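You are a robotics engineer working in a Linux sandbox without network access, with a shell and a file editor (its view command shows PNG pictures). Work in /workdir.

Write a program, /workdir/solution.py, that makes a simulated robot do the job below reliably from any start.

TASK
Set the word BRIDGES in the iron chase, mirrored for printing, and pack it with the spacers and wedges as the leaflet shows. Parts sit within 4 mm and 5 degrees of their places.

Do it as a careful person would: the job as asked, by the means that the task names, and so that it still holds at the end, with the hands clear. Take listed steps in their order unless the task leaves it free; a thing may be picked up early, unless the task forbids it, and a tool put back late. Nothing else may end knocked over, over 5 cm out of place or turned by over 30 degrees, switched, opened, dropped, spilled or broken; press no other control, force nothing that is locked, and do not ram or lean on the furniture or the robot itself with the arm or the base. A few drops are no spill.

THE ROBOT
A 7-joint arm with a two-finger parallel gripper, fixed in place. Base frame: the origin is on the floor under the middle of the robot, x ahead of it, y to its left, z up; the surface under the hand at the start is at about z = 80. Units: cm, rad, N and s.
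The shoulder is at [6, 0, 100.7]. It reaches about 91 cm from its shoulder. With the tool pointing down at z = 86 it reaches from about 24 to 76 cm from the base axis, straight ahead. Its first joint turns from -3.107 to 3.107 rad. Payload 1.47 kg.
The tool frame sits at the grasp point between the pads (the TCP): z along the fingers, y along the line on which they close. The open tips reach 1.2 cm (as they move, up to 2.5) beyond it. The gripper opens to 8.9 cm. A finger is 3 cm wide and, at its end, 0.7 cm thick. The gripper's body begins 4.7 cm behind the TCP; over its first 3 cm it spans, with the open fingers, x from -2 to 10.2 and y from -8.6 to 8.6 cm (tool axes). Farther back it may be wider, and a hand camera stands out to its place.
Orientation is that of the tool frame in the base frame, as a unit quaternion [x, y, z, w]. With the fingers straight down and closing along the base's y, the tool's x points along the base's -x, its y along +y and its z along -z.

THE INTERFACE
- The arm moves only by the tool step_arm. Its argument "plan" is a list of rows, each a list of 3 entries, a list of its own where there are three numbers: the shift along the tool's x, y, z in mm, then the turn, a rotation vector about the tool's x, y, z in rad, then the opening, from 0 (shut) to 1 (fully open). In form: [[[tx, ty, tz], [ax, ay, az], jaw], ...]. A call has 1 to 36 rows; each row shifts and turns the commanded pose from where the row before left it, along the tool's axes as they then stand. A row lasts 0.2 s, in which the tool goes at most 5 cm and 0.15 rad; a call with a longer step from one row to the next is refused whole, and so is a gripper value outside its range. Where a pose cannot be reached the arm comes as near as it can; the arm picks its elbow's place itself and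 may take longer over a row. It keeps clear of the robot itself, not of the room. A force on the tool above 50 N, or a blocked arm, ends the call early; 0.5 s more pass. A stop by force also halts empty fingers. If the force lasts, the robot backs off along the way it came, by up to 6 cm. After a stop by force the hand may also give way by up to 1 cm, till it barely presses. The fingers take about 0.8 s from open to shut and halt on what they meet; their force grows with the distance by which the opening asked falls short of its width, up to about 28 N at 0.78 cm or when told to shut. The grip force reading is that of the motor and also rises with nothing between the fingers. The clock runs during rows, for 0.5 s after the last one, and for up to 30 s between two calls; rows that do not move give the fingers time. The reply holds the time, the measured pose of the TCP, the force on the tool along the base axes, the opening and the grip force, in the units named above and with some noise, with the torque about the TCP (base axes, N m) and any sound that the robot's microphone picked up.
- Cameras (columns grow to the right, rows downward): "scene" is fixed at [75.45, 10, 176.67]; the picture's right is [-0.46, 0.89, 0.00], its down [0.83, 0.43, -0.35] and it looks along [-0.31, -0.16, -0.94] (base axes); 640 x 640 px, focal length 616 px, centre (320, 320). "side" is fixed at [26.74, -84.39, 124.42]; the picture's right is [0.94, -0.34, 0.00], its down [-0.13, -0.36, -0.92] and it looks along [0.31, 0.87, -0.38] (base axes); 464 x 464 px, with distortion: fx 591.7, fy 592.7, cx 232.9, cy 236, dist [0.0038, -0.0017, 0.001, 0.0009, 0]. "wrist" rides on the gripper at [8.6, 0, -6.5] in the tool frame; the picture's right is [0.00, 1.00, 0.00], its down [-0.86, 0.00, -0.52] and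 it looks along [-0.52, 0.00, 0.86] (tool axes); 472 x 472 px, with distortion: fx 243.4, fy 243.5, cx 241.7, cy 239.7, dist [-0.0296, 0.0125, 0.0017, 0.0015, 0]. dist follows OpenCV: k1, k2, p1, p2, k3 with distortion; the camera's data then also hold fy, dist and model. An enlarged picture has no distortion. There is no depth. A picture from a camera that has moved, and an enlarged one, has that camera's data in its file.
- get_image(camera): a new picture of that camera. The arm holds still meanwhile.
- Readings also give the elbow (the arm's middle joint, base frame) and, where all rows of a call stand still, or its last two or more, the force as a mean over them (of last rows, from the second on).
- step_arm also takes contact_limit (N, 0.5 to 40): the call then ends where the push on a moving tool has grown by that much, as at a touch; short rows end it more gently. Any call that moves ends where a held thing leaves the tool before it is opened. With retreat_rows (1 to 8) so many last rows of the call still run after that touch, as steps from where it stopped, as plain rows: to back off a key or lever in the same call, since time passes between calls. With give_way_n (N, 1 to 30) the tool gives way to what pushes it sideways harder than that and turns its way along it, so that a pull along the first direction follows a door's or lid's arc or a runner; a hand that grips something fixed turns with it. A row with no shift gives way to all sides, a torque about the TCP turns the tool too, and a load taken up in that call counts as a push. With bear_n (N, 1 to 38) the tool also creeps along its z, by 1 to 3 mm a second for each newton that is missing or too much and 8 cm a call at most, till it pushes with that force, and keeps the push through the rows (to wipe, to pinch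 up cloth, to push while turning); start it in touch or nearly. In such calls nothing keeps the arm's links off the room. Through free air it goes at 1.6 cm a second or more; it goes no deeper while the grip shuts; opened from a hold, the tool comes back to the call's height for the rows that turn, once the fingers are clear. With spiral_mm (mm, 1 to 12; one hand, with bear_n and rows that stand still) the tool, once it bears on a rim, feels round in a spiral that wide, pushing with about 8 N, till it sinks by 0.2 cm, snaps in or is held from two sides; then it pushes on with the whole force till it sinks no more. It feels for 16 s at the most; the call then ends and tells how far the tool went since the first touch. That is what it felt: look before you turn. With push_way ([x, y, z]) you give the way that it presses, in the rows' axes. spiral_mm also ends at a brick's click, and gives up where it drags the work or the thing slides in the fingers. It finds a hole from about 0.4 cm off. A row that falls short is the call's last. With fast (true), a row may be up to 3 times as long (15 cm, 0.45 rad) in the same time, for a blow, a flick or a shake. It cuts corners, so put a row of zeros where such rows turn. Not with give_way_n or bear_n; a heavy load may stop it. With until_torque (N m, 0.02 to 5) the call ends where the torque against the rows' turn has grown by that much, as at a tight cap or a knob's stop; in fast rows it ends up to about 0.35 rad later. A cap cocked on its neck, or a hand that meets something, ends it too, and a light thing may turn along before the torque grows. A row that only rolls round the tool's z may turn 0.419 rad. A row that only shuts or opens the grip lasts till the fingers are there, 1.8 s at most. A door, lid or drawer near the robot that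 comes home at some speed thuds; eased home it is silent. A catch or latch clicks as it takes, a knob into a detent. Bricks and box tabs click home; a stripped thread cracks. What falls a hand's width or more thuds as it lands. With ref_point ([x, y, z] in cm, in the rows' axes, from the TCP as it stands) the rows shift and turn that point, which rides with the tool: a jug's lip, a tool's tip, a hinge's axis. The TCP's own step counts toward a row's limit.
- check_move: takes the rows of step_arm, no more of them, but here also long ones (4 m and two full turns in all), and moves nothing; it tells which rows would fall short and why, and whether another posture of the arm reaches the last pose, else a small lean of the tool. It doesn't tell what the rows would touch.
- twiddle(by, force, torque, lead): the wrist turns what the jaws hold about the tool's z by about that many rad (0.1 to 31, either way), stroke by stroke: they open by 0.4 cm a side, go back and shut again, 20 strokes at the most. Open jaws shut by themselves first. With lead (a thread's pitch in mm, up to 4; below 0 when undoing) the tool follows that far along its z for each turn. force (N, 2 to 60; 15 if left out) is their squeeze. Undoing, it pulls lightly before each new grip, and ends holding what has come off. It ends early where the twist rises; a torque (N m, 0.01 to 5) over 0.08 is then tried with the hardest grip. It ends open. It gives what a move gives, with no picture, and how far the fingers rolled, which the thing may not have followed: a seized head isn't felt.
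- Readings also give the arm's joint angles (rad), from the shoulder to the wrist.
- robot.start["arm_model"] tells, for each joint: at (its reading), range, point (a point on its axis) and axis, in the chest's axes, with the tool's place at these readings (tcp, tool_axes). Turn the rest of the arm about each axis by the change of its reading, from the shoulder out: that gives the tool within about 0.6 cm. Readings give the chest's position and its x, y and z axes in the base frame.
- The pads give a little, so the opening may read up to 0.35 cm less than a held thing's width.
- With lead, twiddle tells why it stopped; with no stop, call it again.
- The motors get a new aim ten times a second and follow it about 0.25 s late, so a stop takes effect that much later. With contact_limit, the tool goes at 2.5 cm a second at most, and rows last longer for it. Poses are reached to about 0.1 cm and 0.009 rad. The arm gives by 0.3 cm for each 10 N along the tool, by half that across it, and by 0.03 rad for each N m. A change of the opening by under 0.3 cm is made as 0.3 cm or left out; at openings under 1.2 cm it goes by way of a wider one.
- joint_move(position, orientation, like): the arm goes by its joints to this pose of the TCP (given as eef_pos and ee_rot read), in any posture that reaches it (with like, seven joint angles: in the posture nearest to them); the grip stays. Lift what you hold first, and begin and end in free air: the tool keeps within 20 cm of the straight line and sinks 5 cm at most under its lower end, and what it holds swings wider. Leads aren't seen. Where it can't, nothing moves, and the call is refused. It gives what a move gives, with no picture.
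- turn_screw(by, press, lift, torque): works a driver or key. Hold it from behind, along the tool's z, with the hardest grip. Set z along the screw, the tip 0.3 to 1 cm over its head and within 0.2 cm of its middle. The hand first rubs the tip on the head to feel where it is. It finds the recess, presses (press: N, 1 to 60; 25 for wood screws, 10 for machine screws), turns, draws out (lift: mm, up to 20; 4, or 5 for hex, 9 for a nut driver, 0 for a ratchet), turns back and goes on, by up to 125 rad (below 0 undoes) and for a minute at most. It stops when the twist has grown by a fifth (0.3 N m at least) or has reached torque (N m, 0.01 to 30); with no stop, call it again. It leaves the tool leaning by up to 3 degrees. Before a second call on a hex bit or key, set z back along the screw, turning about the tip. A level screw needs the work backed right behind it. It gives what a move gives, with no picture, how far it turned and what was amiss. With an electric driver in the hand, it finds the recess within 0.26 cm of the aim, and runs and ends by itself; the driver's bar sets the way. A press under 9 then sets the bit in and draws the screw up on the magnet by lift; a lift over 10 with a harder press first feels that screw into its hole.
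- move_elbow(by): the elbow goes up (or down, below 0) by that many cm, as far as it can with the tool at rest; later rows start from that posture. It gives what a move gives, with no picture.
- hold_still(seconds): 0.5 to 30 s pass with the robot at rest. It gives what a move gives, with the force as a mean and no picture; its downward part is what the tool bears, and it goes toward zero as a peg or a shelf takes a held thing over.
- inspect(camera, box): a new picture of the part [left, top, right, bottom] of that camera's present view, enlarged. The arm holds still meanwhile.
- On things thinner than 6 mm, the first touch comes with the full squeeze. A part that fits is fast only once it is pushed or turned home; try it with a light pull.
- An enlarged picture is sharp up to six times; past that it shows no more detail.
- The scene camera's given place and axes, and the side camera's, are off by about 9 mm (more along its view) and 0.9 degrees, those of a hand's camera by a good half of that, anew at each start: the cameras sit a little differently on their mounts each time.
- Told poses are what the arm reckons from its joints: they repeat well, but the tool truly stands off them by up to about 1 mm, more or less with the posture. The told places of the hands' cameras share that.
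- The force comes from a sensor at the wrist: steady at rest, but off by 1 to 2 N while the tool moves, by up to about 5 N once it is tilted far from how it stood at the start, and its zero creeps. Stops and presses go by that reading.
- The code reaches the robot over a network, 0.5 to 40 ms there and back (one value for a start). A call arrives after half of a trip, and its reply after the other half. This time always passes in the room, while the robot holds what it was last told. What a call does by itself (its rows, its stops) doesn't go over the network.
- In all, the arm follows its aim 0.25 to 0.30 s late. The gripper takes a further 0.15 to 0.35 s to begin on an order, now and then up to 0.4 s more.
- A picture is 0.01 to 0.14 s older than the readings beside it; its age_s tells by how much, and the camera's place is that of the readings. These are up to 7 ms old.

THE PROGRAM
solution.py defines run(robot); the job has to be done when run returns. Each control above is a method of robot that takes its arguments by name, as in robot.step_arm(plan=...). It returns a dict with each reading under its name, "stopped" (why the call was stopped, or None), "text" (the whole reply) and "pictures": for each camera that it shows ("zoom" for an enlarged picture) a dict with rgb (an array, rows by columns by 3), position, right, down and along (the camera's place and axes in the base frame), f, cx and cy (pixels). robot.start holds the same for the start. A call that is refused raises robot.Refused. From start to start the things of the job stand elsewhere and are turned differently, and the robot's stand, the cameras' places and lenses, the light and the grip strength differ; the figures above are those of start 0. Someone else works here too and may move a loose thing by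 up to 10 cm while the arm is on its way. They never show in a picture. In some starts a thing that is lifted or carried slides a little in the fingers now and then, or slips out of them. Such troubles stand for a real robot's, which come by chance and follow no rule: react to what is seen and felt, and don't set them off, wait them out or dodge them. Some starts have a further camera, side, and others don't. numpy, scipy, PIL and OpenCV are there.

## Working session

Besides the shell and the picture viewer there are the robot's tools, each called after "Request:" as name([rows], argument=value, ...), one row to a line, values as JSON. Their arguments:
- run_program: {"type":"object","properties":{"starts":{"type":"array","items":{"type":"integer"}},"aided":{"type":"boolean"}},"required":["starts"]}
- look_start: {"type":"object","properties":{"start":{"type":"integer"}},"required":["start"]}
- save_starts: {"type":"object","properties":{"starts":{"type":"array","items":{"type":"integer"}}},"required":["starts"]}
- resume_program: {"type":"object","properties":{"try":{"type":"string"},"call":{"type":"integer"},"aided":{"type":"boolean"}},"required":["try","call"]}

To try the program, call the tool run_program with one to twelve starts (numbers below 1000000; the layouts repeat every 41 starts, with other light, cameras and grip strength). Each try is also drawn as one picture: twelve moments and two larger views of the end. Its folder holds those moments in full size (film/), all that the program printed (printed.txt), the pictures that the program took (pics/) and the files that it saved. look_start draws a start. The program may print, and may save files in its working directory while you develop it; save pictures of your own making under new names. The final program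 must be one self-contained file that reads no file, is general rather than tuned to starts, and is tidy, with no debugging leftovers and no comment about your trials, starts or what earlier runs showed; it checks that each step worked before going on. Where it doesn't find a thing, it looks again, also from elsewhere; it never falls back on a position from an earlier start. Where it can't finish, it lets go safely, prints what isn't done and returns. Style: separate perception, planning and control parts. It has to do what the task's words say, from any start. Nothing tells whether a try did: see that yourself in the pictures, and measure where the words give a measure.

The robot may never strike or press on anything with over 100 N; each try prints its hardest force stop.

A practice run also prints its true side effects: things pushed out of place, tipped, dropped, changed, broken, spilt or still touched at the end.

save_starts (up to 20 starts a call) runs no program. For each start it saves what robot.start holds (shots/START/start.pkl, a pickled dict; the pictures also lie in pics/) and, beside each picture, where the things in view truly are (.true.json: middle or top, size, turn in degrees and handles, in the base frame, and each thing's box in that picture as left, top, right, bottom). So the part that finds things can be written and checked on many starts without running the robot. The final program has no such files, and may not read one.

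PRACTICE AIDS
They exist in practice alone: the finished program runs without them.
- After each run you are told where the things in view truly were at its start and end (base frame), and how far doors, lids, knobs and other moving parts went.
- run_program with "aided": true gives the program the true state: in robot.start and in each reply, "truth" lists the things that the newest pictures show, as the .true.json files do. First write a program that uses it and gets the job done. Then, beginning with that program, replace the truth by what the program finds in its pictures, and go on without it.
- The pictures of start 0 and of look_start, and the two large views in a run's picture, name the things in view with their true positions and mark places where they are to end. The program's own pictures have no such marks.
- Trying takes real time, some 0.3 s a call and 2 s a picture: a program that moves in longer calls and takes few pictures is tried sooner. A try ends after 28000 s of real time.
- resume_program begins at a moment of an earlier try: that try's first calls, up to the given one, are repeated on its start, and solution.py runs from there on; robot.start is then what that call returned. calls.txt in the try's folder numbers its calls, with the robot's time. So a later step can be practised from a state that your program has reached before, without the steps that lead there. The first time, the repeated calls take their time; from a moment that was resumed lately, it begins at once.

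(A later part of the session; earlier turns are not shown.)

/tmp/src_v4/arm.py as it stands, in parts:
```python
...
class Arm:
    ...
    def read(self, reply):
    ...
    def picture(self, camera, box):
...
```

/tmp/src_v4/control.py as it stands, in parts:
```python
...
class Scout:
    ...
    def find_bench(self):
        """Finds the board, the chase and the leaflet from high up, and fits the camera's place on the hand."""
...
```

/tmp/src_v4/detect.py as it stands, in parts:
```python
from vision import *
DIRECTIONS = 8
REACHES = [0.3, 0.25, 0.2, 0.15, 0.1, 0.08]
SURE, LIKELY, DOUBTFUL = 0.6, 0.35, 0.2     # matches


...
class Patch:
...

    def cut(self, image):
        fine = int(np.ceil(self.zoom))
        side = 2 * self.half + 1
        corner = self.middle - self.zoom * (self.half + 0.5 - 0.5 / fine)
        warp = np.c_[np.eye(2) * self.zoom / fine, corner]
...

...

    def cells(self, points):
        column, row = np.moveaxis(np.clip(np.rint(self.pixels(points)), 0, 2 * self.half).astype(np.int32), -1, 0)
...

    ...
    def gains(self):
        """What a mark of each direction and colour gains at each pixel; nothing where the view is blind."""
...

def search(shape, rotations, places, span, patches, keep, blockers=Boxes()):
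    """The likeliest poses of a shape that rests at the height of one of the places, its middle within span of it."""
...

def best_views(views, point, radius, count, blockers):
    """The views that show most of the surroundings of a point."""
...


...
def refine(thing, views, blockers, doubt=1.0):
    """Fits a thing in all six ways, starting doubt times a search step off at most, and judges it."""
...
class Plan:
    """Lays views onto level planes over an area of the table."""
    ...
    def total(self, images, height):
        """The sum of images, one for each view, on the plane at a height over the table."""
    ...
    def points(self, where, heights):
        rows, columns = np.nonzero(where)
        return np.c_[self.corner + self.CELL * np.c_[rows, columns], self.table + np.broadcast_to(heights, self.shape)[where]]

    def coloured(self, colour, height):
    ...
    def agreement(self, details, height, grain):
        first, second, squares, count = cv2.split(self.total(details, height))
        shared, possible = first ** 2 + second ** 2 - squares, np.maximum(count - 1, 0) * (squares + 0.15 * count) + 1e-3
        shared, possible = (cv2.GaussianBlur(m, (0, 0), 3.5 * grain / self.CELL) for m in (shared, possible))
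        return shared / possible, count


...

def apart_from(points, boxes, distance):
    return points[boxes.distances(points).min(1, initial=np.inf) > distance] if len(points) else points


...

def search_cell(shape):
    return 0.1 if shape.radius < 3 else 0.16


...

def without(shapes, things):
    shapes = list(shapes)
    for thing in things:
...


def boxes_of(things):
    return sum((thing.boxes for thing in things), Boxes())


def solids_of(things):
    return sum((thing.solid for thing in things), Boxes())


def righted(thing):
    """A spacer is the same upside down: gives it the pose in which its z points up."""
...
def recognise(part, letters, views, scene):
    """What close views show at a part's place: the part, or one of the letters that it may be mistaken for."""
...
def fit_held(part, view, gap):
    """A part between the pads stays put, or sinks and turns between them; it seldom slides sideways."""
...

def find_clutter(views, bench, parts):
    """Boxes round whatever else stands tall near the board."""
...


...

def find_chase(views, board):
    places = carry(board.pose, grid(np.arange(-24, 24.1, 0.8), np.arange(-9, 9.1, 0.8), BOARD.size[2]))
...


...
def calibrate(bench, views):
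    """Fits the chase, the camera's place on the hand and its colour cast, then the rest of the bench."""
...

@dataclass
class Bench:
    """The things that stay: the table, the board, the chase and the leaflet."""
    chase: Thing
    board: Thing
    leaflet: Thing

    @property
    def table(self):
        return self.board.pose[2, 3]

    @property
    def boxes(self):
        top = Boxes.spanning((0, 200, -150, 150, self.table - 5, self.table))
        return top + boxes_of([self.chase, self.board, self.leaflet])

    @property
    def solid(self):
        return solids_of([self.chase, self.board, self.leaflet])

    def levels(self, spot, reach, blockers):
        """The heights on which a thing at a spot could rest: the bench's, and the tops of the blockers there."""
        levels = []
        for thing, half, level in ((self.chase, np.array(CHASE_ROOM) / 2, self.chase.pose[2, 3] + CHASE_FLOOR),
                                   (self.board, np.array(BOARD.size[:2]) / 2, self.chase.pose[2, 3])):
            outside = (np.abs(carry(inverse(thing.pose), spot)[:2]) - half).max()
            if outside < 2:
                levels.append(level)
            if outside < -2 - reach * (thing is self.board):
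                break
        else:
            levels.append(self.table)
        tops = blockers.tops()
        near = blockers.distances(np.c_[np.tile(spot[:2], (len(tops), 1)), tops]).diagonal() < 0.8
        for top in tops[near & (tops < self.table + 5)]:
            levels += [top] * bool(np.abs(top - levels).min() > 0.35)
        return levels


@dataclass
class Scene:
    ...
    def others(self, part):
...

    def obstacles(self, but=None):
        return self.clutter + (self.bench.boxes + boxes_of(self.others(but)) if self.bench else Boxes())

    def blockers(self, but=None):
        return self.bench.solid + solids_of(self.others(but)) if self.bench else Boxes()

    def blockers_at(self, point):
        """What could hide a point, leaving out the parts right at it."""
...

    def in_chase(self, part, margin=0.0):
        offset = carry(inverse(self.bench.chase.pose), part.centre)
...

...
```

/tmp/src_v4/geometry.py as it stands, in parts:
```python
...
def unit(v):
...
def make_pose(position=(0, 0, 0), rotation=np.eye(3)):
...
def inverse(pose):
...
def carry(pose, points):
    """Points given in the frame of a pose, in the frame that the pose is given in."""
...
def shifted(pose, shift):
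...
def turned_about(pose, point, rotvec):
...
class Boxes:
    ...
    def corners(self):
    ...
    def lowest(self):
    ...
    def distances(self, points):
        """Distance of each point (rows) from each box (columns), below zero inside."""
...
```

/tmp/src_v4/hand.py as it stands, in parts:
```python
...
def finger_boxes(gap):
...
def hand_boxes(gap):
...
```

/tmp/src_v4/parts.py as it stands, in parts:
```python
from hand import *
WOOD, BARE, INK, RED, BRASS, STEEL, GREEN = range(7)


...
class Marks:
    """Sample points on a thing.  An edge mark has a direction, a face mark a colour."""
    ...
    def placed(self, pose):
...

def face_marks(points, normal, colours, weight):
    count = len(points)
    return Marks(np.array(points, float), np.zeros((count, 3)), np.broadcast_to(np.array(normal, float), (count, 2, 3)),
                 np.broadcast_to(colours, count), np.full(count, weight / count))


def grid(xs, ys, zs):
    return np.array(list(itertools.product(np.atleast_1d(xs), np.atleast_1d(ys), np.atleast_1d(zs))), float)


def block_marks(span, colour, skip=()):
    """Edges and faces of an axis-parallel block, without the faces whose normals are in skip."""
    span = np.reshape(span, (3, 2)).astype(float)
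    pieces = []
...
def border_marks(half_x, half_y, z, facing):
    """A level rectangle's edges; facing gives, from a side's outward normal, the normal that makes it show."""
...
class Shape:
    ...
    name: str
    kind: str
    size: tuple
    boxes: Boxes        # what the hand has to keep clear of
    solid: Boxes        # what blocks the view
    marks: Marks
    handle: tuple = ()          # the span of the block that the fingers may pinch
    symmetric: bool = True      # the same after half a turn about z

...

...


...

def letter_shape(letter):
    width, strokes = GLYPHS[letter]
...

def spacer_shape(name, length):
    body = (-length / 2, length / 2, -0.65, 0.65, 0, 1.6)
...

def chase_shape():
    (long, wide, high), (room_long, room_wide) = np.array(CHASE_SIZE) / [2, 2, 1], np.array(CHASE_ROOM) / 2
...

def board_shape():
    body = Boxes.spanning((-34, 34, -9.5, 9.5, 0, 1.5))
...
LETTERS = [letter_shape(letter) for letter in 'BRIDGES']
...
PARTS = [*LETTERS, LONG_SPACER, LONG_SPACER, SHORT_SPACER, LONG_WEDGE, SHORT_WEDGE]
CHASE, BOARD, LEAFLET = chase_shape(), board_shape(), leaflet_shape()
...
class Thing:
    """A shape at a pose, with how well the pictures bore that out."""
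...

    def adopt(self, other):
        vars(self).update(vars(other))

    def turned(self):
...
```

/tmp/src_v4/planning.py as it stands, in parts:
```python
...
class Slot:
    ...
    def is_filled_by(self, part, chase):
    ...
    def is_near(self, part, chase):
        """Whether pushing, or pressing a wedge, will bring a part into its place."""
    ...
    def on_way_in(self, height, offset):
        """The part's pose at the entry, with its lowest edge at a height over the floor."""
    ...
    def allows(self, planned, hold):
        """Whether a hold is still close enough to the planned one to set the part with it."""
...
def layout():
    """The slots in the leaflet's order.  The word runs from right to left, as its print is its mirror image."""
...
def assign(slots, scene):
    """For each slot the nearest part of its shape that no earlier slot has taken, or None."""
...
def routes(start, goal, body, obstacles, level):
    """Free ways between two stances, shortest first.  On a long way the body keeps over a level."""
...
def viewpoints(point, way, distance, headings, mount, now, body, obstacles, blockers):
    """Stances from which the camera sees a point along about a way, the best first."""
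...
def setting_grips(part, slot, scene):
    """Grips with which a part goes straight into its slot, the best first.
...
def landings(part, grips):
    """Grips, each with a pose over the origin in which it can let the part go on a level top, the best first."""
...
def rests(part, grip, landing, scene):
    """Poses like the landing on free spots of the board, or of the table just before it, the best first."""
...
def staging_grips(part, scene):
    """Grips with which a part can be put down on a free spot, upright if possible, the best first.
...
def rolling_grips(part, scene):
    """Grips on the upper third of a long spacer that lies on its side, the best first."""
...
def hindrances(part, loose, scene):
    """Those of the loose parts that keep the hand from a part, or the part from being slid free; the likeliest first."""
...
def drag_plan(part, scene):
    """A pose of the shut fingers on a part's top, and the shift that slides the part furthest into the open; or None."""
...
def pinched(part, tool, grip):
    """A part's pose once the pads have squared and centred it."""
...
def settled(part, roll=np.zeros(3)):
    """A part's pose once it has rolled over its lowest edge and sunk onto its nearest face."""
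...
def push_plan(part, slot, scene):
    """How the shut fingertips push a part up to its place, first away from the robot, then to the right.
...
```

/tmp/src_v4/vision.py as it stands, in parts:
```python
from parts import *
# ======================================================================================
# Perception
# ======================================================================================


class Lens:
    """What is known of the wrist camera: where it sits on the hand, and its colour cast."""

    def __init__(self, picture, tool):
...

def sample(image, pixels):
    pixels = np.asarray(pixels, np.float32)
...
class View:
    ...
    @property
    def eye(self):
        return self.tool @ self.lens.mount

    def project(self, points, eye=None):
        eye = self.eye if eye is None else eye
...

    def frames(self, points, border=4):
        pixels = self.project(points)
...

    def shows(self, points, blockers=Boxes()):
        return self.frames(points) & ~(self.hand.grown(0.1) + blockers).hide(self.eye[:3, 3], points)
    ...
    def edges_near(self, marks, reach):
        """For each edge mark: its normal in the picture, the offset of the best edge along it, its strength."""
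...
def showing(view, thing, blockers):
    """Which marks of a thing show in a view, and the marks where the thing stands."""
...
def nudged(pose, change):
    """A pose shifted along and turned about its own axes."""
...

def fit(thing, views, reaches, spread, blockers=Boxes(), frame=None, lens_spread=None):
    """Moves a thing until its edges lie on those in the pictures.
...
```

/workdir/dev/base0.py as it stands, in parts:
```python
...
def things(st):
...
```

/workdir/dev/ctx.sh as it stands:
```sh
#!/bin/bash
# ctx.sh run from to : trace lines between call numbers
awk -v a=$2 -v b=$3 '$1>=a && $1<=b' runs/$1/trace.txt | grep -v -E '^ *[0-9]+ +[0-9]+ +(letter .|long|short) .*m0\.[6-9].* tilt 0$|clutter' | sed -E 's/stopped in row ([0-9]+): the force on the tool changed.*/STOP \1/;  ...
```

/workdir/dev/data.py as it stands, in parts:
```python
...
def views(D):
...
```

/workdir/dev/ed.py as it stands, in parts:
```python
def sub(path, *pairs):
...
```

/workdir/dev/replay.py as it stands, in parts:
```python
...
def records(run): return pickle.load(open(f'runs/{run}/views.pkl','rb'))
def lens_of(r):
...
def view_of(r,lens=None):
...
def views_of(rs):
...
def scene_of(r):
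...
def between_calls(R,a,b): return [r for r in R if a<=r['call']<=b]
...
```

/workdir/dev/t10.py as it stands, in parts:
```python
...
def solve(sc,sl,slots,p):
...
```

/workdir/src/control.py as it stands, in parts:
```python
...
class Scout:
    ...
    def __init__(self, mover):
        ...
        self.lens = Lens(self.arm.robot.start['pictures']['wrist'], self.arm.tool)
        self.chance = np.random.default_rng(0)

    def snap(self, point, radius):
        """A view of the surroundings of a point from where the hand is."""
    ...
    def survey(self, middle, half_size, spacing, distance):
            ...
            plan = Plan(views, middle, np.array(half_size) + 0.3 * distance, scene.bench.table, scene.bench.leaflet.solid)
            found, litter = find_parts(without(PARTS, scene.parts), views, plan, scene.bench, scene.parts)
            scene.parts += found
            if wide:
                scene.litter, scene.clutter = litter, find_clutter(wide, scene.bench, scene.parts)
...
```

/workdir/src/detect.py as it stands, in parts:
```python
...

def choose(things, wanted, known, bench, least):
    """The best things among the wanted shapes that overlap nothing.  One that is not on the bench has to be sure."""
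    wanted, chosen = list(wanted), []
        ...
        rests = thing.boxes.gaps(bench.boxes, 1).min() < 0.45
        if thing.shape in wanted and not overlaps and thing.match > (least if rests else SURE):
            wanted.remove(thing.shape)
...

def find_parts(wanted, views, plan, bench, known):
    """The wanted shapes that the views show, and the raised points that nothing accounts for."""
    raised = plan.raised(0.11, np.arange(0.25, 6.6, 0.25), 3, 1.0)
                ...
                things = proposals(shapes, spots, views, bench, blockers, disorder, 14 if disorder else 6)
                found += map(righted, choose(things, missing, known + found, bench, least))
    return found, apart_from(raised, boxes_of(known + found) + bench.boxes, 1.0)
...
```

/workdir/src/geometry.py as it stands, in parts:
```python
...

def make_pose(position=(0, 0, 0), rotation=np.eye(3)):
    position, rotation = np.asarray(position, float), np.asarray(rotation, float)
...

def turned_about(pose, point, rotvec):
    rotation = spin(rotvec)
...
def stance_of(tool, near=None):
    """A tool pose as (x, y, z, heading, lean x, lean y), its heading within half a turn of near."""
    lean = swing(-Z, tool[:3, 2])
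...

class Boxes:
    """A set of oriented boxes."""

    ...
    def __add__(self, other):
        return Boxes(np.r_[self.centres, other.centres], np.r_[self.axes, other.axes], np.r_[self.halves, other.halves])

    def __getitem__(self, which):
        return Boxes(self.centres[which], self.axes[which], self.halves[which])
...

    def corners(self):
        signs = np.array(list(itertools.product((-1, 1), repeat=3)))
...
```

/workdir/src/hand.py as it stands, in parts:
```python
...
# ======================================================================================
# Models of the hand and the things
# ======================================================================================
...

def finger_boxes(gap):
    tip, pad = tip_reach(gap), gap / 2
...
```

```bash
cd /workdir; cat dev/ed.py; cat > /tmp/e.py <<'E'
import sys; sys.path.insert(0,'dev')
from ed import *
sub('detect','''def choose(things, wanted, known, bench, least):
    """The best things among the wanted shapes that overlap nothing.  One that is not on the bench has to be sure."""''',
'''def choose(things, wanted, known, bench, least, perched=SURE):
    """The best things among the wanted shapes that overlap nothing.

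    They need a match of least, and of perched as well if they do not touch the bench.
    """''')
sub('detect','thing.match > (least if rests else SURE)','thing.match > max(least, 0 if rests else perched)')
sub('detect','''def find_parts(wanted, views, plan, bench, known):
    """The wanted shapes that the views show, and the raised points that nothing accounts for."""''',
'''def find_parts(wanted, views, plan, bench, known, misses=0):
    """The wanted shapes that the views show, and the raised points that nothing accounts for.

    The more searches have missed a part, the more readily it is believed to lie on top of others.
    """''')
sub('detect','choose(things, missing, known + found, bench, least))','choose(things, missing, known + found, bench, least, SURE - 0.06 * misses))')
sub('control','''        self.chance = np.random.default_rng(0)
''','''        self.chance = np.random.default_rng(0)
        self.misses = 0     # surveys in a row that have left a part unknown
''')
sub('control','''scene.bench, scene.parts)
            scene.parts += found
''','''scene.bench, scene.parts, self.misses)
            scene.parts += found
            self.misses = self.misses + 1 if without(PARTS, scene.parts) else 0
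''')
E
python3 /tmp/e.py; grep -n "SETBACK" runs/019_start19/trace.txt; n=$(grep "SETBACK the long wedge" runs/019_start19/trace.txt | tail -1| awk '{print $1}'); dev/ctx.sh 019_start19 $((n-30)) $((n+40)); grep -n "SETBACK the fingers did not" runs/019_start7/trace.txt;  n=$(grep "SETBACK the fingers did not" runs/019_start7/trace.txt | tail -1| awk '{print $1}'); dev/ctx.sh 019_start7 $((n-20)) $((n+30))
```

```text
def sub(path, *pairs):
    s=open(path).read()
    for a,b in pairs:
        assert s.count(a)==1,(path,a,s.count(a))
        s=s.replace(a,b)
    open(path,'w').write(s)
def cut(path,start,end,new):
    s=open(path).read(); i=s.index(start); j=s.index(end,i) if end else len(s); open(path,'w').write(s[:i]+new+s[j:])
168: 389   532   SETBACK the letter E is not where it was
192: 436   580   SETBACK the letter E slipped out
273: 591   796   SETBACK the short spacer slipped out
334: 703   940   SETBACK the long spacer slipped out
378: 788  1033   SETBACK the long wedge slipped out
403: 837  1079   SETBACK the long wedge slipped out
 816 1054 letter B [ 58.14 -22.82 83.02] yaw -91 tilt 0 m0.57/10 true-off [ 0.04 -0.02 -0.08] yaw -90.0 tilt 0
 816 1054 check_forme
 822 1061 chase True [ 0. -0.01] -0.0 m0.88
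 822 1061 FORME far spacer -0.01,0.03 | B -0.00,0.04 | R -0.00,0.04 | I 0.02,0.05 | D 0.05,0.05 | G 0.05,0.05 | E 0.06,0.04 | S 0.08,0.05 | short spacer 0.10,0.13 | near 
 822 1061 advance long wedge long wedge
 822 1061 examine long wedge
 828 1067 long wedge [ 47.63 -18.93 83.4 ] yaw 90 tilt 0 m0.83/21 true-off [ 0.03 -0.03 -0. ] yaw -90.0 tilt 0 2 views
 828 1067 pick long wedge
 834 1076 > 15r lim 4 at [47.61, -18.88, 86.56] F [0.4, 0.4, 0.4] gap 2.42 
 836 1078 > 4r lim None at [47.62, -18.87, 89.63] F [0.1, 0.4, -0.1] gap 0.0 stopped in row 4: the held thing left the tool; the commanded pose is now the measured one
 837 1079 SETBACK the long wedge slipped out
 837 1079 recover
 838 1080 survey
 865 1099 check_forme
 871 1105 chase True [-0. 0.01] -0.0 m0.89
 871 1105 FORME far spacer -0.03,0.02 | B 0.00,0.04 m0.62 | R -0.00,0.04 | I 0.01,0.05 | D 0.04,0.04 | G 0.04,0.04 | E 0.06,0.04 | S 0.06,0.04 | short spacer 0.07,0.13 | 
 871 1105 advance long wedge long wedge
 871 1105 examine long wedge
 877 1111 long wedge [ 47.61 -18.91 83.39] yaw 90 tilt 0 m0.84/21 true-off [ 0.01 -0.01 -0.01] yaw -90.0 tilt 0 2 views
 877 1111 pick long wedge
70: 199   228   SETBACK the fingers did not close on the letter B as they should
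 179 202 check_forme
 185 207 chase True [0.02 0.01] -0.0 m0.90
 185 207 FORME far spacer 0.00,0.02
 185 207 advance letter B letter B
 185 207 examine letter B
 191 213 letter B [46.11 19.45 82.69] yaw 156 tilt 0 m0.85/28 true-off [ 0.01 0.05 -0.01] yaw 156.0 tilt 0 2 views
 191 213 pick letter B
 197 226 > 13r lim 4 at [46.57, 19.2, 85.06] F [-0.2, 0.1, -0.4] gap 5.25 
 199 228 SETBACK the fingers did not close on the letter B as they should
 199 228 recover
 200 230 survey
 227 249 advance letter B letter B
 227 249 examine letter BTraceback (most recent call last):
  File "/tmp/e.py", line 3, in <module>
    sub('detect','''def choose(things, wanted, known, bench, least):
    ~~~^^^^^^^^^^^^^^^^^^^^^^^^^^^^^^^^^^^^^^^^^^^^^^^^^^^^^^^^^^^^^
        """The best things among the wanted shapes that overlap nothing.  One that is not on the bench has to be sure."""''',
        ^^^^^^^^^^^^^^^^^^^^^^^^^^^^^^^^^^^^^^^^^^^^^^^^^^^^^^^^^^^^^^^^^^^^^^^^^^^^^^^^^^^^^^^^^^^^^^^^^^^^^^^^^^^^^^^^^^^^^
    ...<3 lines>...
        They need a match of least, and of perched as well if they do not touch the bench.
        ^^^^^^^^^^^^^^^^^^^^^^^^^^^^^^^^^^^^^^^^^^^^^^^^^^^^^^^^^^^^^^^^^^^^^^^^^^^^^^^^^^
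        """''')
        ^^^^^^^
  File "/workdir/dev/ed.py", line 2, in sub
    s=open(path).read()
      ~~~~^^^^^^
FileNotFoundError: [Errno 2] No such file or directory: 'detect'
```

```bash
cd /workdir; cat >> dev/ed.py <<'E'
def rep(mod,a,b): sub(f'src/{mod}.py',(a,b))
E
sed -i "s/^sub(/rep(/" /tmp/e.py; python3 /tmp/e.py; dev/ctx.sh 019_start7 227 245;  awk 'length>120 {print FILENAME": "FNR": "length}' src/*.py | wc -l; grep -h "SETBACK" runs/01[3-9]*/trace.txt | sed -E 's/^ *[0-9]+ +[0-9]+ +//; s/letter [A-Z]/letter/' | sort | uniq -c | sort -rn
```

```text
 227 249 advance letter B letter B
 227 249 examine letter B
 233 259 letter B [46.5 12.81 82.67] yaw 159 tilt 0 m0.87/29 true-off [-0. 0.01 -0.03] yaw 159.0 tilt 0 2 views
 233 259 pick letter B
 233 259 False
 233 259 set_aside letter B letter B
 233 259 pick letter B
 233 259 False
 233 259 pick letter B
 239 272 > 13r lim 4 at [46.48, 12.83, 84.92] F [0.0, 0.1, -0.4] gap 3.84 
 241 275 gap 2.61 open 3.8 stance [46.5 12.83 87.95 -1.94 -0. 0. ] q [-0.9 -0.1 1.2 2.3 0.1 0.8 2.2]
 241 275 put_down
 242 275 held [0.01 0. 0.03] [ 0. -0. 0.] letter B [46.52 12.83 85.66] yaw 159 tilt 0 m0.77/19 true-off [ 0.02 0.03 -0.04] yaw 159.0 tilt 0
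 245 282 > 9r lim 4 at [48.15, 20.89, 85.42] F [-0.1, -0.1, -0.4] gap 2.61 
31
     36 SETBACK the long spacer slipped out
     26 SETBACK the letter slipped out
     18 SETBACK the letter cannot be taken
     18 SETBACK the fingers met something beside the letter
     17 SETBACK the short spacer slipped out
     17 SETBACK the short spacer cannot be taken
     15 SETBACK the long spacer is no longer there
     12 SETBACK the fingers met something beside the short spacer
     11 SETBACK the chase is not where it was
      7 SETBACK the short wedge slipped out
      6 SETBACK the fingers met something beside the long spacer
      5 SETBACK the long wedge slipped out
      4 SETBACK the short spacer has slid in the fingers
      4 SETBACK the letter is no longer there
      2 SETBACK the long spacer cannot be taken
      2 SETBACK the letter is not where it was
      2 SETBACK the letter has slid in the fingers
      1 SETBACK there is no way to the place of the short spacer
      1 SETBACK the short wedge is not where it was
      1 SETBACK the short spacer is not where it was
      1 SETBACK the fingers did not close on the short spacer as they should
      1 SETBACK the fingers did not close on the letter as they should
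```

```bash
cd /workdir; grep -l Traceback runs/*/trace.txt; awk 'length>120 {print FILENAME": "FNR": "$0}' src/*.py; python3 - <<'E'
import ast,glob
for f in 'geometry hand parts vision detect planning arm control job'.split():
    t=ast.parse(open(f'src/{f}.py').read()); o=[]
    for n in ast.walk(t):
        if isinstance(n,(ast.FunctionDef,ast.ClassDef)) and not ast.get_docstring(n) and n.end_lineno-n.lineno>=2 and n.name!='__init__': o.append(f'{n.name}({n.end_lineno-n.lineno})')
    print(f,o)
E
python3 -m pyflakes --version; python3 -m pycodestyle --version
```

```text
runs/011_start17/trace.txt
src/arm.py: 39:         """Goes through the stances of a way, up to a contact limit or bearing down.  Returns whether it got to the end."""
src/arm.py: 67:         """Goes by the joints to a stance, with the elbow straight over the way to the hand.  Returns whether it could."""
src/control.py: 103:         return View(self.arm.picture('wrist', [*(middle - half), *(middle + half)]), self.arm.tool, self.arm.gap, self.lens)
src/control.py: 112:         stances = viewpoints(point, way, distance, headings, self.lens.mount, self.arm.aim, self.mover.body(), obstacles,
src/control.py: 154:             plan = Plan(views, middle, np.array(half_size) + 0.3 * distance, scene.bench.table, scene.bench.leaflet.solid)
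src/control.py: 266:         """Takes the part in the fingers to a free spot and lowers it in one of the landings.  Returns whether it could."""
src/control.py: 268:         poses = (pose for landing in landings for pose in itertools.islice(rests(part, grip, landing, self.scene), 0, 24, 6))
src/control.py: 293:         mover.follow([self.arm.aim + np.r_[way * ahead + Z * up, 0, 0, 0] for ahead, up in ((0.5, 0.28), (1.5, 0.4))], step=0.1)
src/detect.py: 103:     middles, which = np.unique(np.round(poses[:, :3, 3] + poses[:, :3, 2] * shape.size[2] / 2, 1), axis=0, return_inverse=True)
src/detect.py: 155:     sink = min((flat.boxes.lowest() - level for level in bench.levels(thing.centre, thing.shape.radius, blockers)), key=abs)
src/detect.py: 196:         return np.c_[self.corner + self.CELL * np.c_[rows, columns], self.table + np.broadcast_to(heights, self.shape)[where]]
src/detect.py: 225:         shared, possible = first ** 2 + second ** 2 - squares, np.maximum(count - 1, 0) * (squares + 0.15 * count) + 1e-3
src/detect.py: 234:     squares, which, counts = np.unique(np.rint(points[:, :2] / spacing), axis=0, return_inverse=True, return_counts=True)
src/detect.py: 261:         found += [refine(thing, best_views(views, thing.centre, min(radius, 4), 5, blockers), blockers) for thing in kept]
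src/parts.py: 158:     bar_marks, foot_marks = block_marks(bar, STEEL, skip=[X, -X, Y, -Y]), block_marks(foot, STEEL, skip=[X, -X, Y, -Y, Z])
src/parts.py: 191:     margins = face_marks(np.r_[grid([-20.5, 20.5], np.arange(-14, 15, 2), 0), grid(np.arange(-18, 19, 3), -14.5, 0)], Z, STEEL, 30)
src/planning.py: 44:         return shifted(turned_about(self.place, end, np.cross(Z, self.slide) * self.tilt), [*np.add(self.entry, offset), height])
src/planning.py: 50:         return abs(change[0, 3]) < sideways and -0.5 < change[2, 3] < 0.2 and np.linalg.norm(rotvec_of(change[:3, :3])) < 0.1
src/planning.py: 72:         Slot('short wedge', SHORT_WEDGE, place(wedge / 2 - right + 4 * JOINT, row, np.pi / 2), (0, 0.45), 1.25, -Y, 0.15, 0.2)]
src/planning.py: 145:         if body.clearances(tool, obstacles, 2)[0] > 1.5 and not blockers.hide(carry(tool, mount[:3, 3]), point[None])[0]:
src/planning.py: 196:                 grips += workable(part, pose, hold[None], width, np.array([room - 0.25 * abs(offset) - 0.1 * roll]), scene)
src/planning.py: 258:             for (attitude, worth), slant in itertools.product(attitudes_for(part), (0, 0.09, -0.09, 0.17, -0.17, 0.3, -0.3)):
src/planning.py: 269:         found += [(totals[i], grip, poses[i]) for i in np.flatnonzero((fingers > 0.12) & (body > 0.4) & (lean_of(tools) < 1.15))]
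src/planning.py: 295:              + 0.1 * np.abs(np.hypot(*wrists[:, :2].T) - 52) + 0.2 * np.abs(wrap(np.arctan2(tools[:, 1, 0], tools[:, 0, 0]))))
src/planning.py: 310:     skews = sorted((lean * outwards + turn * Z for lean in (0, 0.14, 0.27, 0.4) for turn in (0, 0.25, -0.25)), key=np.linalg.norm)
src/planning.py: 327:     holds = [hold_at(offset * X + width / 2 * Z + 0.15 * up, sign * Z, -up, width) for offset, sign in zip(offsets, signs)]
src/planning.py: 328:     return sorted(workable(part, part.pose, np.array(holds), width, -0.25 * np.abs(offsets), scene), key=lambda grip: -grip.merit)
src/planning.py: 338:     """Those of the loose parts that keep the hand from a part, or the part from being slid free; the likeliest first."""
src/planning.py: 349:     """A pose of the shut fingers on a part's top, and the shift that slides the part furthest into the open; or None."""
src/vision.py: 121:         places = offsets[2:-2] + step * np.clip(0.5 * (before - after) / np.minimum(before - 2 * here + after, -1e-9), -1, 1)
src/vision.py: 172:             return np.concatenate([((view.project(carry(pose, points), view.tool @ place) * normals).sum(1) - aim) / scale
geometry ['unit(2)', 'make_pose(4)', 'turned_about(2)', 'corners(2)']
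hand ['finger_boxes(4)']
parts ['face_marks(3)', 'letter_shape(17)', 'spacer_shape(3)', 'chase_shape(10)', 'board_shape(3)', 'placed(2)']
vision ['sample(4)', 'project(3)', 'frames(2)', 'smooth(4)', 'colours(3)', 'misses(3)']
detect ['alike(2)', 'without(4)', 'find_chase(2)', 'cut(7)', 'cells(2)', 'points(2)', 'agreement(4)', 'boxes(2)', 'in_chase(2)']
planning ['Grip(5)', 'is_filled_by(2)', 'via(2)', 'free(2)', 'frees(2)']
arm ['read(3)', 'rows(4)', 'can_follow(2)', 'set_gap(3)']
control ['body(2)', 'survey_all(2)', 'let_go(3)', 'free_hand(3)']
job ['run(8)', 'work(13)']
python3.13: No module named pyflakes
python3.13: No module named pycodestyle
```

```bash
cd /workdir; rm -rf /tmp/src_v4; cp -r src /tmp/src_v4; cat > dev/reg.py <<'E'
"""regression digest: python3 dev/reg.py out.txt"""
from replay import *
import itertools
out=open(sys.argv[1],'w')
def P(*a): print(*a,file=out,flush=True)
def D(x): return np.round(np.asarray(x,float),4).tolist()
for sh in PARTS+[CHASE,BOARD,LEAFLET]: P(sh.name,[D(np.abs(c).sum()) for c in vars(sh.marks).values()],D(sh.boxes.corners().sum()),D(sh.solid.corners().sum()))
slots=layout()
for s in slots: P(s.name,D(s.place),D(s.on_way_in(1,(0.1,0.2))),s.dip,s.overrun,s.tilt,s.drop,D(s.slide))
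run='019_start19'; R=records(run)
rs=[r for r in R if r['bench'] is None]; L=lens_of(rs[0]); V=[view_of(r,L) for r in rs]; b=find_bench(V,80.)
rs2=[r for r in R if r['bench'] is not None][:8]; V+=[view_of(r,L) for r in rs2]; calibrate(b,V); P([D(t.pose) for t in vars(b).values()],D(L.mount),D(L.white))
for run,a,c,half,dist in (('019_start19',38,104,(14,40),38),('018_start7',525,552,(8,8),27)):
    R=records(run); al=[r for r in between_calls(R,a,c) if r['bench'] is not None and r['radius']!=13.5]; rs=[r for r in al if r['radius']!=np.inf]; V=views_of(rs); s=scene_of(rs[0])
    mid=np.mean([v.eye[:3,3]+v.eye[:3,2]*dist for v in V],0)
    plan=Plan(V,mid,np.array(half)+.3*dist,s.bench.table,s.bench.leaflet.solid)
    f,l=find_parts(without(PARTS,s.parts),V,plan,s.bench,s.parts); P([(t.shape.name,D(t.pose),D(t.match)) for t in f],len(l))
    s.parts+=f
    W=[r for r in al if r['radius']==np.inf]
    if W: P(D(find_clutter(views_of(W),s.bench,s.parts).centres))
    for sl,p in assign(slots,s).items():
        if p is None: continue
        P(sl.name,[(D(g.hold),D(g.merit)) for g in setting_grips(p,sl,s)[:2]],[(D(g.hold),D(g.merit)) for g in rolling_grips(p,s)[:2]],sl.is_filled_by(p,s.bench.chase),sl.is_near(p,s.bench.chase))
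        g=next(staging_grips(p,s),None)
        if g:
            ld=landings(p,[g])[0][1]; P(D(g.hold),D(ld),D(next(rests(p,g,ld,s))),D(pinched(p,p.pose@g.hold,g)),sl.allows(g.hold,g.hold))
        d=drag_plan(p,s); P(d and [D(x) for x in d]); d=push_plan(p,sl,s); P(d and [D(x) for x in d]); P(D(settled(p)))
        now=np.array([45,0,110,0,0,0.]); st=list(itertools.islice(viewpoints(p.centre,[.2,.3,-1],20,[0,1.5],V[0].lens.mount,now,hand_boxes(0),s.obstacles(),s.blockers_at(p.centre)),3)); P(D(st))
        P(D(next(routes(now,st[0],hand_boxes(0),s.obstacles(),86),[])))
    p=s.parts[3]; P([x.shape.name for x in hindrances(p,s.parts,s)]); t=recognise(p,LETTERS,best_views(V,p.centre,3,3,s.blockers(p)),s); P(t.shape.name,D(t.pose))
R=records('019_start0')
for r in [r for r in R if r['gap']>1][:8]:
    s=scene_of(r); v=view_of(r); p=min(s.parts,key=lambda p:np.linalg.norm(p.centre-r['tool'][:3,3])); P(D(fit_held(p,v,r['gap']).pose))
E
time python3 dev/reg.py /tmp/reg_a.txt; wc /tmp/reg_a.txt
```

```text
  207  4523 31952 /tmp/reg_a.txt
real	2m11.270s
user	2m10.684s
sys	0m1.260s
```

```bash
cd /workdir; cat > src/head.py <<'E'
"""Sets the word BRIDGES in the chase, mirrored for printing, and packs it with the spacers and wedges.

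The file has these parts, each built on those before it:

    Geometry      poses, stances and sets of boxes
    Models        the shapes of the hand, the parts and the bench
    Perception    fits those shapes to pictures from the wrist camera, and keeps the scene
    Planning      the slots in the chase; grips, routes, viewpoints and pushes
    Control       moves the arm, takes the pictures and handles the parts
    The job       fills the slots in the leaflet's order and checks each

Lengths are in cm, angles in rad and forces in N.  A pose is a 4 x 4 matrix in the robot's base frame.
A stance is a tool pose given as (x, y, z, heading, lean x, lean y).
"""
import itertools
from dataclasses import dataclass, field, replace

import cv2
import numpy as np
from scipy import ndimage
from scipy.spatial.transform import Rotation
E
cat > /tmp/e.py <<'E'
import sys; sys.path.insert(0,'dev')
from ed import *
def doc(mod,head,text):
    """insert a docstring after a def line"""
    ind=' '*(len(head)-len(head.lstrip())+4)
    rep(mod,head+'\n',head+'\n'+ind+'"""'+text+'"""\n')
# ---- geometry
doc('geometry','def make_pose(position=(0, 0, 0), rotation=np.eye(3)):','One pose, or a stack of them if several positions or rotations are given.')
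doc('geometry','def turned_about(pose, point, rotvec):','A pose turned about an axis through a point.')
rep('geometry','''"""A tool pose as (x, y, z, heading, lean x, lean y), its heading within half a turn of near."""''',
 '''"""A tool pose as a stance, its heading within half a turn of near, or else of the way out from the robot."""''')
doc('geometry','    def corners(self):','Eight corners for each box.')
rep('geometry','''        return Boxes(np.r_[self.centres, other.centres], np.r_[self.axes, other.axes], np.r_[self.halves, other.halves])
''','''        return Boxes(np.r_[self.centres, other.centres], np.r_[self.axes, other.axes],
                     np.r_[self.halves, other.halves])
''')
rep('geometry','''class Boxes:
    """A set of oriented boxes."""''','''def grid(xs, ys, zs):
    """All points with one of the xs, one of the ys and one of the zs."""
    return np.array(list(itertools.product(np.atleast_1d(xs), np.atleast_1d(ys), np.atleast_1d(zs))), float)


class Boxes:
    """A set of oriented boxes, each with a centre, three axes and its half sizes along them."""''')
# ---- hand
rep('hand','# Models of the hand and the things','# Models: the hand')
doc('hand','def finger_boxes(gap):','Both fingers in the tool frame.  They thicken in steps from their tips up.')
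# ---- parts
rep('parts','''WOOD, BARE, INK, RED, BRASS, STEEL, GREEN = range(7)
''','''# ======================================================================================
# Models: the parts and the bench
# ======================================================================================

WOOD, BARE, INK, RED, BRASS, STEEL, GREEN = range(7)    # colours; BARE is the wood right beside a glyph's ink
''')
rep('parts','''def grid(xs, ys, zs):
    return np.array(list(itertools.product(np.atleast_1d(xs), np.atleast_1d(ys), np.atleast_1d(zs))), float)


''','')
rep('parts','''def face_marks(points, normal, colours, weight):
    count = len(points)
    return Marks(np.array(points, float), np.zeros((count, 3)), np.broadcast_to(np.array(normal, float), (count, 2, 3)),
                 np.broadcast_to(colours, count), np.full(count, weight / count))
''','''def face_marks(points, normal, colour, weight):
    """Marks of one colour on a face, which share a weight."""
    count = len(points)
    normals = np.broadcast_to(np.array(normal, float), (count, 2, 3))
    return Marks(np.array(points, float), np.zeros((count, 3)), normals, np.full(count, colour),
                 np.full(count, weight / count))
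''')
rep('parts','''    kind: str
    size: tuple
    boxes: Boxes        # what the hand has to keep clear of
    solid: Boxes        # what blocks the view
    marks: Marks
''','''    kind: str
    size: tuple
    boxes: Boxes                # what the hand has to keep clear of
    solid: Boxes                # what blocks the view
    marks: Marks
''')
doc('parts','def letter_shape(letter):','A wooden block with a raised, inked glyph.')
doc('parts','def spacer_shape(name, length):','A red-brown bar.')
doc('parts','def chase_shape():','An iron frame round a steel floor, with a strip of the green board at either end.')
doc('parts','def board_shape():','The green board that the chase and most of the parts lie on.')
rep('parts','''    bar_marks, foot_marks = block_marks(bar, STEEL, skip=[X, -X, Y, -Y]), block_marks(foot, STEEL, skip=[X, -X, Y, -Y, Z])
''','''    bar_marks = block_marks(bar, STEEL, skip=[X, -X, Y, -Y])
    foot_marks = block_marks(foot, STEEL, skip=[X, -X, Y, -Y, Z])
''')
rep('parts','''    margins = face_marks(np.r_[grid([-20.5, 20.5], np.arange(-14, 15, 2), 0), grid(np.arange(-18, 19, 3), -14.5, 0)], Z, STEEL, 30)
    sheet = (border_marks(21, 15.05, 0, lambda out: Z) + margins).placed(slope @ make_pose(15.05 * Y))
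''','''    margins = np.r_[grid([-20.5, 20.5], np.arange(-14, 15, 2), 0), grid(np.arange(-18, 19, 3), -14.5, 0)]
    sheet = border_marks(21, 15.05, 0, lambda out: Z) + face_marks(margins, Z, STEEL, 30)
    sheet = sheet.placed(slope @ make_pose(15.05 * Y))
''')
rep('parts','''    def adopt(self, other):
''','''    def adopt(self, other):
        """Takes over a newer estimate."""
''')
# move the two sum helpers next to Thing
rep('detect','''def boxes_of(things):
    return sum((thing.boxes for thing in things), Boxes())


def solids_of(things):
    return sum((thing.solid for thing in things), Boxes())


''','')
open('src/parts.py','a').write('''

def boxes_of(things):
    return sum((thing.boxes for thing in things), Boxes())


def solids_of(things):
    return sum((thing.solid for thing in things), Boxes())
''')
# ---- vision
rep('vision','# Perception\n','# Perception: pictures, and fitting a shape to them\n')
doc('vision','def sample(image, pixels):',"An image's values at pixels that need not be whole.")
doc('vision','    def project(self, points, eye=None):',"The pixels of points, seen from the view's own eye unless another is given.")
doc('vision','    def eye(self):',"The camera's pose.")
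doc('vision','    def frames(self, points, border=4):','Which points lie within the picture.')
doc('vision','    def shows(self, points, blockers=Boxes()):','Which points lie within the picture, with neither the hand nor a blocker before them.')
rep('vision','''        places = offsets[2:-2] + step * np.clip(0.5 * (before - after) / np.minimum(before - 2 * here + after, -1e-9), -1, 1)
''','''        bend = np.minimum(before - 2 * here + after, -1e-9)
        places = offsets[2:-2] + step * np.clip(0.5 * (before - after) / bend, -1, 1)
''')
cut('src/vision.py','def fit(thing, views',None,'''@dataclass
class Sighting:
    """The edges that one view shows near a thing's edge marks."""
    view: View
    points: np.ndarray      # the marks, in the thing's frame
    normals: np.ndarray     # across the edges, in the picture
    places: np.ndarray      # of the edges along those normals
    trust: np.ndarray
    scale: float            # pixels for each cm
    reach: float            # how far off the edges were sought

    def misses(self, pose, mount):
        """How far the marks are off the edges, with the thing at a pose and the camera at a place on the hand."""
        pixels = self.view.project(carry(pose, self.points), self.view.tool @ mount)
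        return ((pixels * self.normals).sum(1) - self.places) / self.scale


def sightings_of(thing, views, reach, blockers):
    """The edges within a reach of a thing's, for each view that shows enough of it."""
    sightings = []
    for view in views:
        seen, marks = showing(view, thing, blockers)
        seen &= marks.colours < 0
        if seen.sum() > 5:
            scale = view.scale(thing.centre)
            pixels = max(reach * scale, 1.5)
            normals, offsets, strength = view.edges_near(marks[seen], pixels)
            places = (view.project(marks.points[seen]) * normals).sum(1) + offsets
            sightings.append(Sighting(view, thing.shape.marks.points[seen], normals, places,
                                      strength * marks.weights[seen], scale, pixels / scale))
    return sightings


def robust_step(misses, slopes, sightings, change, spread):
    """The step that best removes the misses, heeding outliers little and keeping the whole change near its spread."""
    trust = np.concatenate([sighting.trust for sighting in sightings])
    reach = np.concatenate([np.full(len(sighting.trust), sighting.reach) for sighting in sightings])
    step = np.zeros(len(change))
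    for _ in range(4):
        weights = trust / (0.5 * reach) ** 2 / (1 + ((misses + slopes @ step) / (0.4 * reach)) ** 2)
        step = -np.linalg.solve(slopes.T @ (slopes * weights[:, None]) + np.diag(spread ** -2.0),
                                slopes.T @ (weights * misses) + change / spread ** 2)
    return step


def fit(thing, views, reaches, spread, blockers=Boxes(), frame=None, lens_spread=None):
    """Moves a thing until its edges lie on those in the pictures.

    Reaches are the distances at which edges are sought, round after round.  Spread is how far the
    pose is expected to be off along and about the axes of a frame, its own unless given.  With lens_spread
    the camera's place on the hand is fitted too.
    """
    if not views:
        return thing
    lens, mount, frame = views[0].lens, views[0].lens.mount, thing.pose if frame is None else frame
    start = inverse(frame) @ thing.pose
    spread = np.r_[spread, np.zeros(6) if lens_spread is None else lens_spread]
    free, change = np.flatnonzero(spread), np.zeros(12)
    thing = Thing(thing.shape, thing.pose)

    def poses_after(change):
        return nudged(frame, change[:6]) @ start, nudged(mount, change[6:])

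    def misses_after(change, sightings):
        poses = poses_after(change)
        return np.concatenate([sighting.misses(*poses) for sighting in sightings])

    for reach in reaches:
        sightings = sightings_of(thing, views, reach, blockers)
        if not sightings:
            break
        misses = misses_after(change, sightings)
        slopes = np.array([misses_after(change + 1e-4 * np.eye(12)[k], sightings) - misses for k in free]).T / 1e-4
        change[free] += robust_step(misses, slopes, sightings, change[free], spread[free])
        thing.pose, lens.mount = poses_after(change)
    return thing
''')
# ---- detect
rep('detect','''DIRECTIONS = 8
REACHES = [0.3, 0.25, 0.2, 0.15, 0.1, 0.08]
SURE, LIKELY, DOUBTFUL = 0.6, 0.35, 0.2     # matches
''','''# ======================================================================================
# Perception: finding the parts
# ======================================================================================

DIRECTIONS = 8                                  # of edges, that a search tells apart
REACHES = [0.3, 0.25, 0.2, 0.15, 0.1, 0.08]     # at which a fit seeks a part's edges, round after round
SURE, LIKELY, DOUBTFUL = 0.6, 0.35, 0.2         # grades of a thing's match with the pictures
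''')
doc('detect','    def cut(self, image):',"The patch's part of an image that has the view's size.")
doc('detect','    def cells(self, points):','The flat indices of the pixels that points fall on.')
cut('src/detect.py','def search(shape, rotations','def best_views','''def search_scores(marks, poses, shifts, patch, gains):
    """What marks gain in a patch at each shift (rows) of each pose (columns)."""
    turns = poses[:, :3, :3].transpose(0, 2, 1)
    points, ways = marks.points @ turns + poses[:, None, :3, 3], marks.ways @ turns
    towards = np.einsum('hij,hi->hj', poses[:, :3, :3], unit(patch.view.eye[:3, 3] - poses[:, :3, 3]))
    facing = np.einsum('mki,hi->hmk', marks.normals, towards).max(2)
    weights = np.float32(marks.weights * (facing > np.where(marks.colours < 0, 0.03, 0.25)))
    way = patch.pixels(points + 0.01 * ways) - patch.pixels(points)
    direction = np.rint(np.arctan2(way[..., 1], way[..., 0]) / np.pi * DIRECTIONS).astype(np.int32) % DIRECTIONS
    cells = np.where(marks.colours < 0, direction, DIRECTIONS + marks.colours) * gains[0].size + patch.cells(points)
    moves, table = patch.cells(patch.point + shifts) - patch.cells(patch.point), gains.ravel()
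    return np.array([np.einsum('hm,hm->h', table.take(cells + move, mode='clip'), weights) for move in moves])


def buried(shape, poses, shifts, blockers):
    """At which shifts (rows) of which poses (columns) a shape would have its middle in a blocker."""
    middles = np.round(poses[:, :3, 3] + poses[:, :3, 2] * shape.size[2] / 2, 1)
    middles, which = np.unique(middles, axis=0, return_inverse=True)
    depths = blockers.distances((shifts[:, None] + middles).reshape(-1, 3)).min(1, initial=1)
    return depths.reshape(len(shifts), -1)[:, which.ravel()] < 0.2


def search(shape, rotations, places, span, patches, keep, blockers=Boxes()):
    """The likeliest poses of a shape that rests at the height of one of the places, its middle within span of it.

    Patches are pairs of a patch and its gains.  The poses that are kept differ in their rotation.
    """
    marks = shape.marks[::max(1, len(shape.marks.points) // 110)]
    share = shape.marks.weights.sum() / marks.weights.sum()
    lows = (shape.boxes.corners().reshape(-1, 3) @ rotations[:, 2].T).min(0)
    feet = -np.c_[rotations[:, :2, 2] * shape.size[2] / 2, lows]
    poses = make_pose(places[:, None] + feet, rotations).reshape(-1, 4, 4)
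    steps = np.arange(-span, span + 1e-6, 2 * patches[0][0].cell)
    shifts = grid(steps, steps, 0)
    scores = sum(search_scores(marks, poses, shifts, patch, gains) for patch, gains in patches)
    scores[buried(shape, poses, shifts, blockers)] = -np.inf
    best = []
    for _ in range(keep):
        shift, which = np.unravel_index(np.argmax(scores), scores.shape)
        evidence = scores[shift, which] * share / len(patches)
        best.append(Thing(shape, shifted(poses[which], shifts[shift]), 0, evidence))
        scores[:, np.einsum('hij,ij->h', poses[:, :3, :3], poses[which, :3, :3]) > 2.85] = -np.inf
    return best


''')
rep('detect','''    sink = min((flat.boxes.lowest() - level for level in bench.levels(thing.centre, thing.shape.radius, blockers)), key=abs)
''','''    levels = bench.levels(thing.centre, thing.shape.radius, blockers)
    sink = min((flat.boxes.lowest() - level for level in levels), key=abs)
''')
rep('detect','''        rows, columns = np.nonzero(where)
        return np.c_[self.corner + self.CELL * np.c_[rows, columns], self.table + np.broadcast_to(heights, self.shape)[where]]
''','''        """The points of the chosen cells, at their heights over the table."""
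        places = self.corner + self.CELL * np.argwhere(where)
        return np.c_[places, self.table + np.broadcast_to(heights, self.shape)[where]]
''')
rep('detect','''        first, second, squares, count = cv2.split(self.total(details, height))
        shared, possible = first ** 2 + second ** 2 - squares, np.maximum(count - 1, 0) * (squares + 0.15 * count) + 1e-3
''','''        """How well the views' details correlate on the plane at a height, and how many views show each cell."""
        first, second, squares, count = cv2.split(self.total(details, height))
        shared = first ** 2 + second ** 2 - squares
        possible = np.maximum(count - 1, 0) * (squares + 0.15 * count) + 1e-3
''')
rep('detect','''    squares, which, counts = np.unique(np.rint(points[:, :2] / spacing), axis=0, return_inverse=True, return_counts=True)
''','''    squares = np.rint(points[:, :2] / spacing)
    squares, which, counts = np.unique(squares, axis=0, return_inverse=True, return_counts=True)
''')
doc('detect','def apart_from(points, boxes, distance):','Those of the points that are over a distance from all the boxes.')
rep('detect','''        found += [refine(thing, best_views(views, thing.centre, min(radius, 4), 5, blockers), blockers) for thing in kept]
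''','''        for thing in kept:
            found.append(refine(thing, best_views(views, thing.centre, min(radius, 4), 5, blockers), blockers))
''')
doc('detect','def search_cell(shape):','The size of a pixel in the patches in which a shape is sought.')
doc('detect','def without(shapes, things):','The shapes that are left when one is taken away for each of the things.')
rep('detect','''                found += map(righted, choose(things, missing, known + found, bench, least, SURE - 0.06 * misses))
''','''                chosen = choose(things, missing, known + found, bench, least, perched=SURE - 0.06 * misses)
                found += map(righted, chosen)
''')
rep('detect','''def find_clutter(views, bench, parts):''','''# ======================================================================================
# Perception: the bench and the scene
# ======================================================================================


def find_clutter(views, bench, parts):''')
doc('detect','def find_chase(views, board):','The likeliest place of the chase on the board.')
doc('detect','    def in_chase(self, part, margin=0.0):',"Whether a part's middle is over the chase's floor, or within a margin of it.")
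doc('detect','    def obstacles(self, but=None):','All that the hand has to keep clear of.')
doc('detect','    def blockers(self, but=None):','All that may block a view.')
E
python3 /tmp/e.py; grep -n "face_marks(" src/*.py | cut -c1-160
```

```text
src/parts.py:44:def face_marks(points, normal, colour, weight):
src/parts.py:65:            pieces.append(face_marks(grid(*axes), normal, colour, 0.5 * np.delete(np.ptp(span, axis=1), i).sum()))
src/parts.py:144:    pieces += [face_marks(points[depth > 0.14], Z, INK, 8), face_marks(points[depth < -0.14], Z, BARE, 8)]
src/parts.py:183:             + face_marks(grid(np.linspace(-9, 9, 10), [-3, 0, 3], CHASE_FLOOR), Z, STEEL, 15)
src/parts.py:184:             + face_marks(grid([-12.5, 12.5], np.linspace(-5, 5, 6), 0), Z, GREEN, 15))
src/parts.py:191:    cover = face_marks(grid([-32, -26, -20, -14, 14, 20, 26, 32], [-8, -3, 3, 8], 1.5), Z, GREEN, 60)
src/parts.py:199:    sheet = border_marks(21, 15.05, 0, lambda out: Z) + face_marks(margins, Z, STEEL, 30)
```

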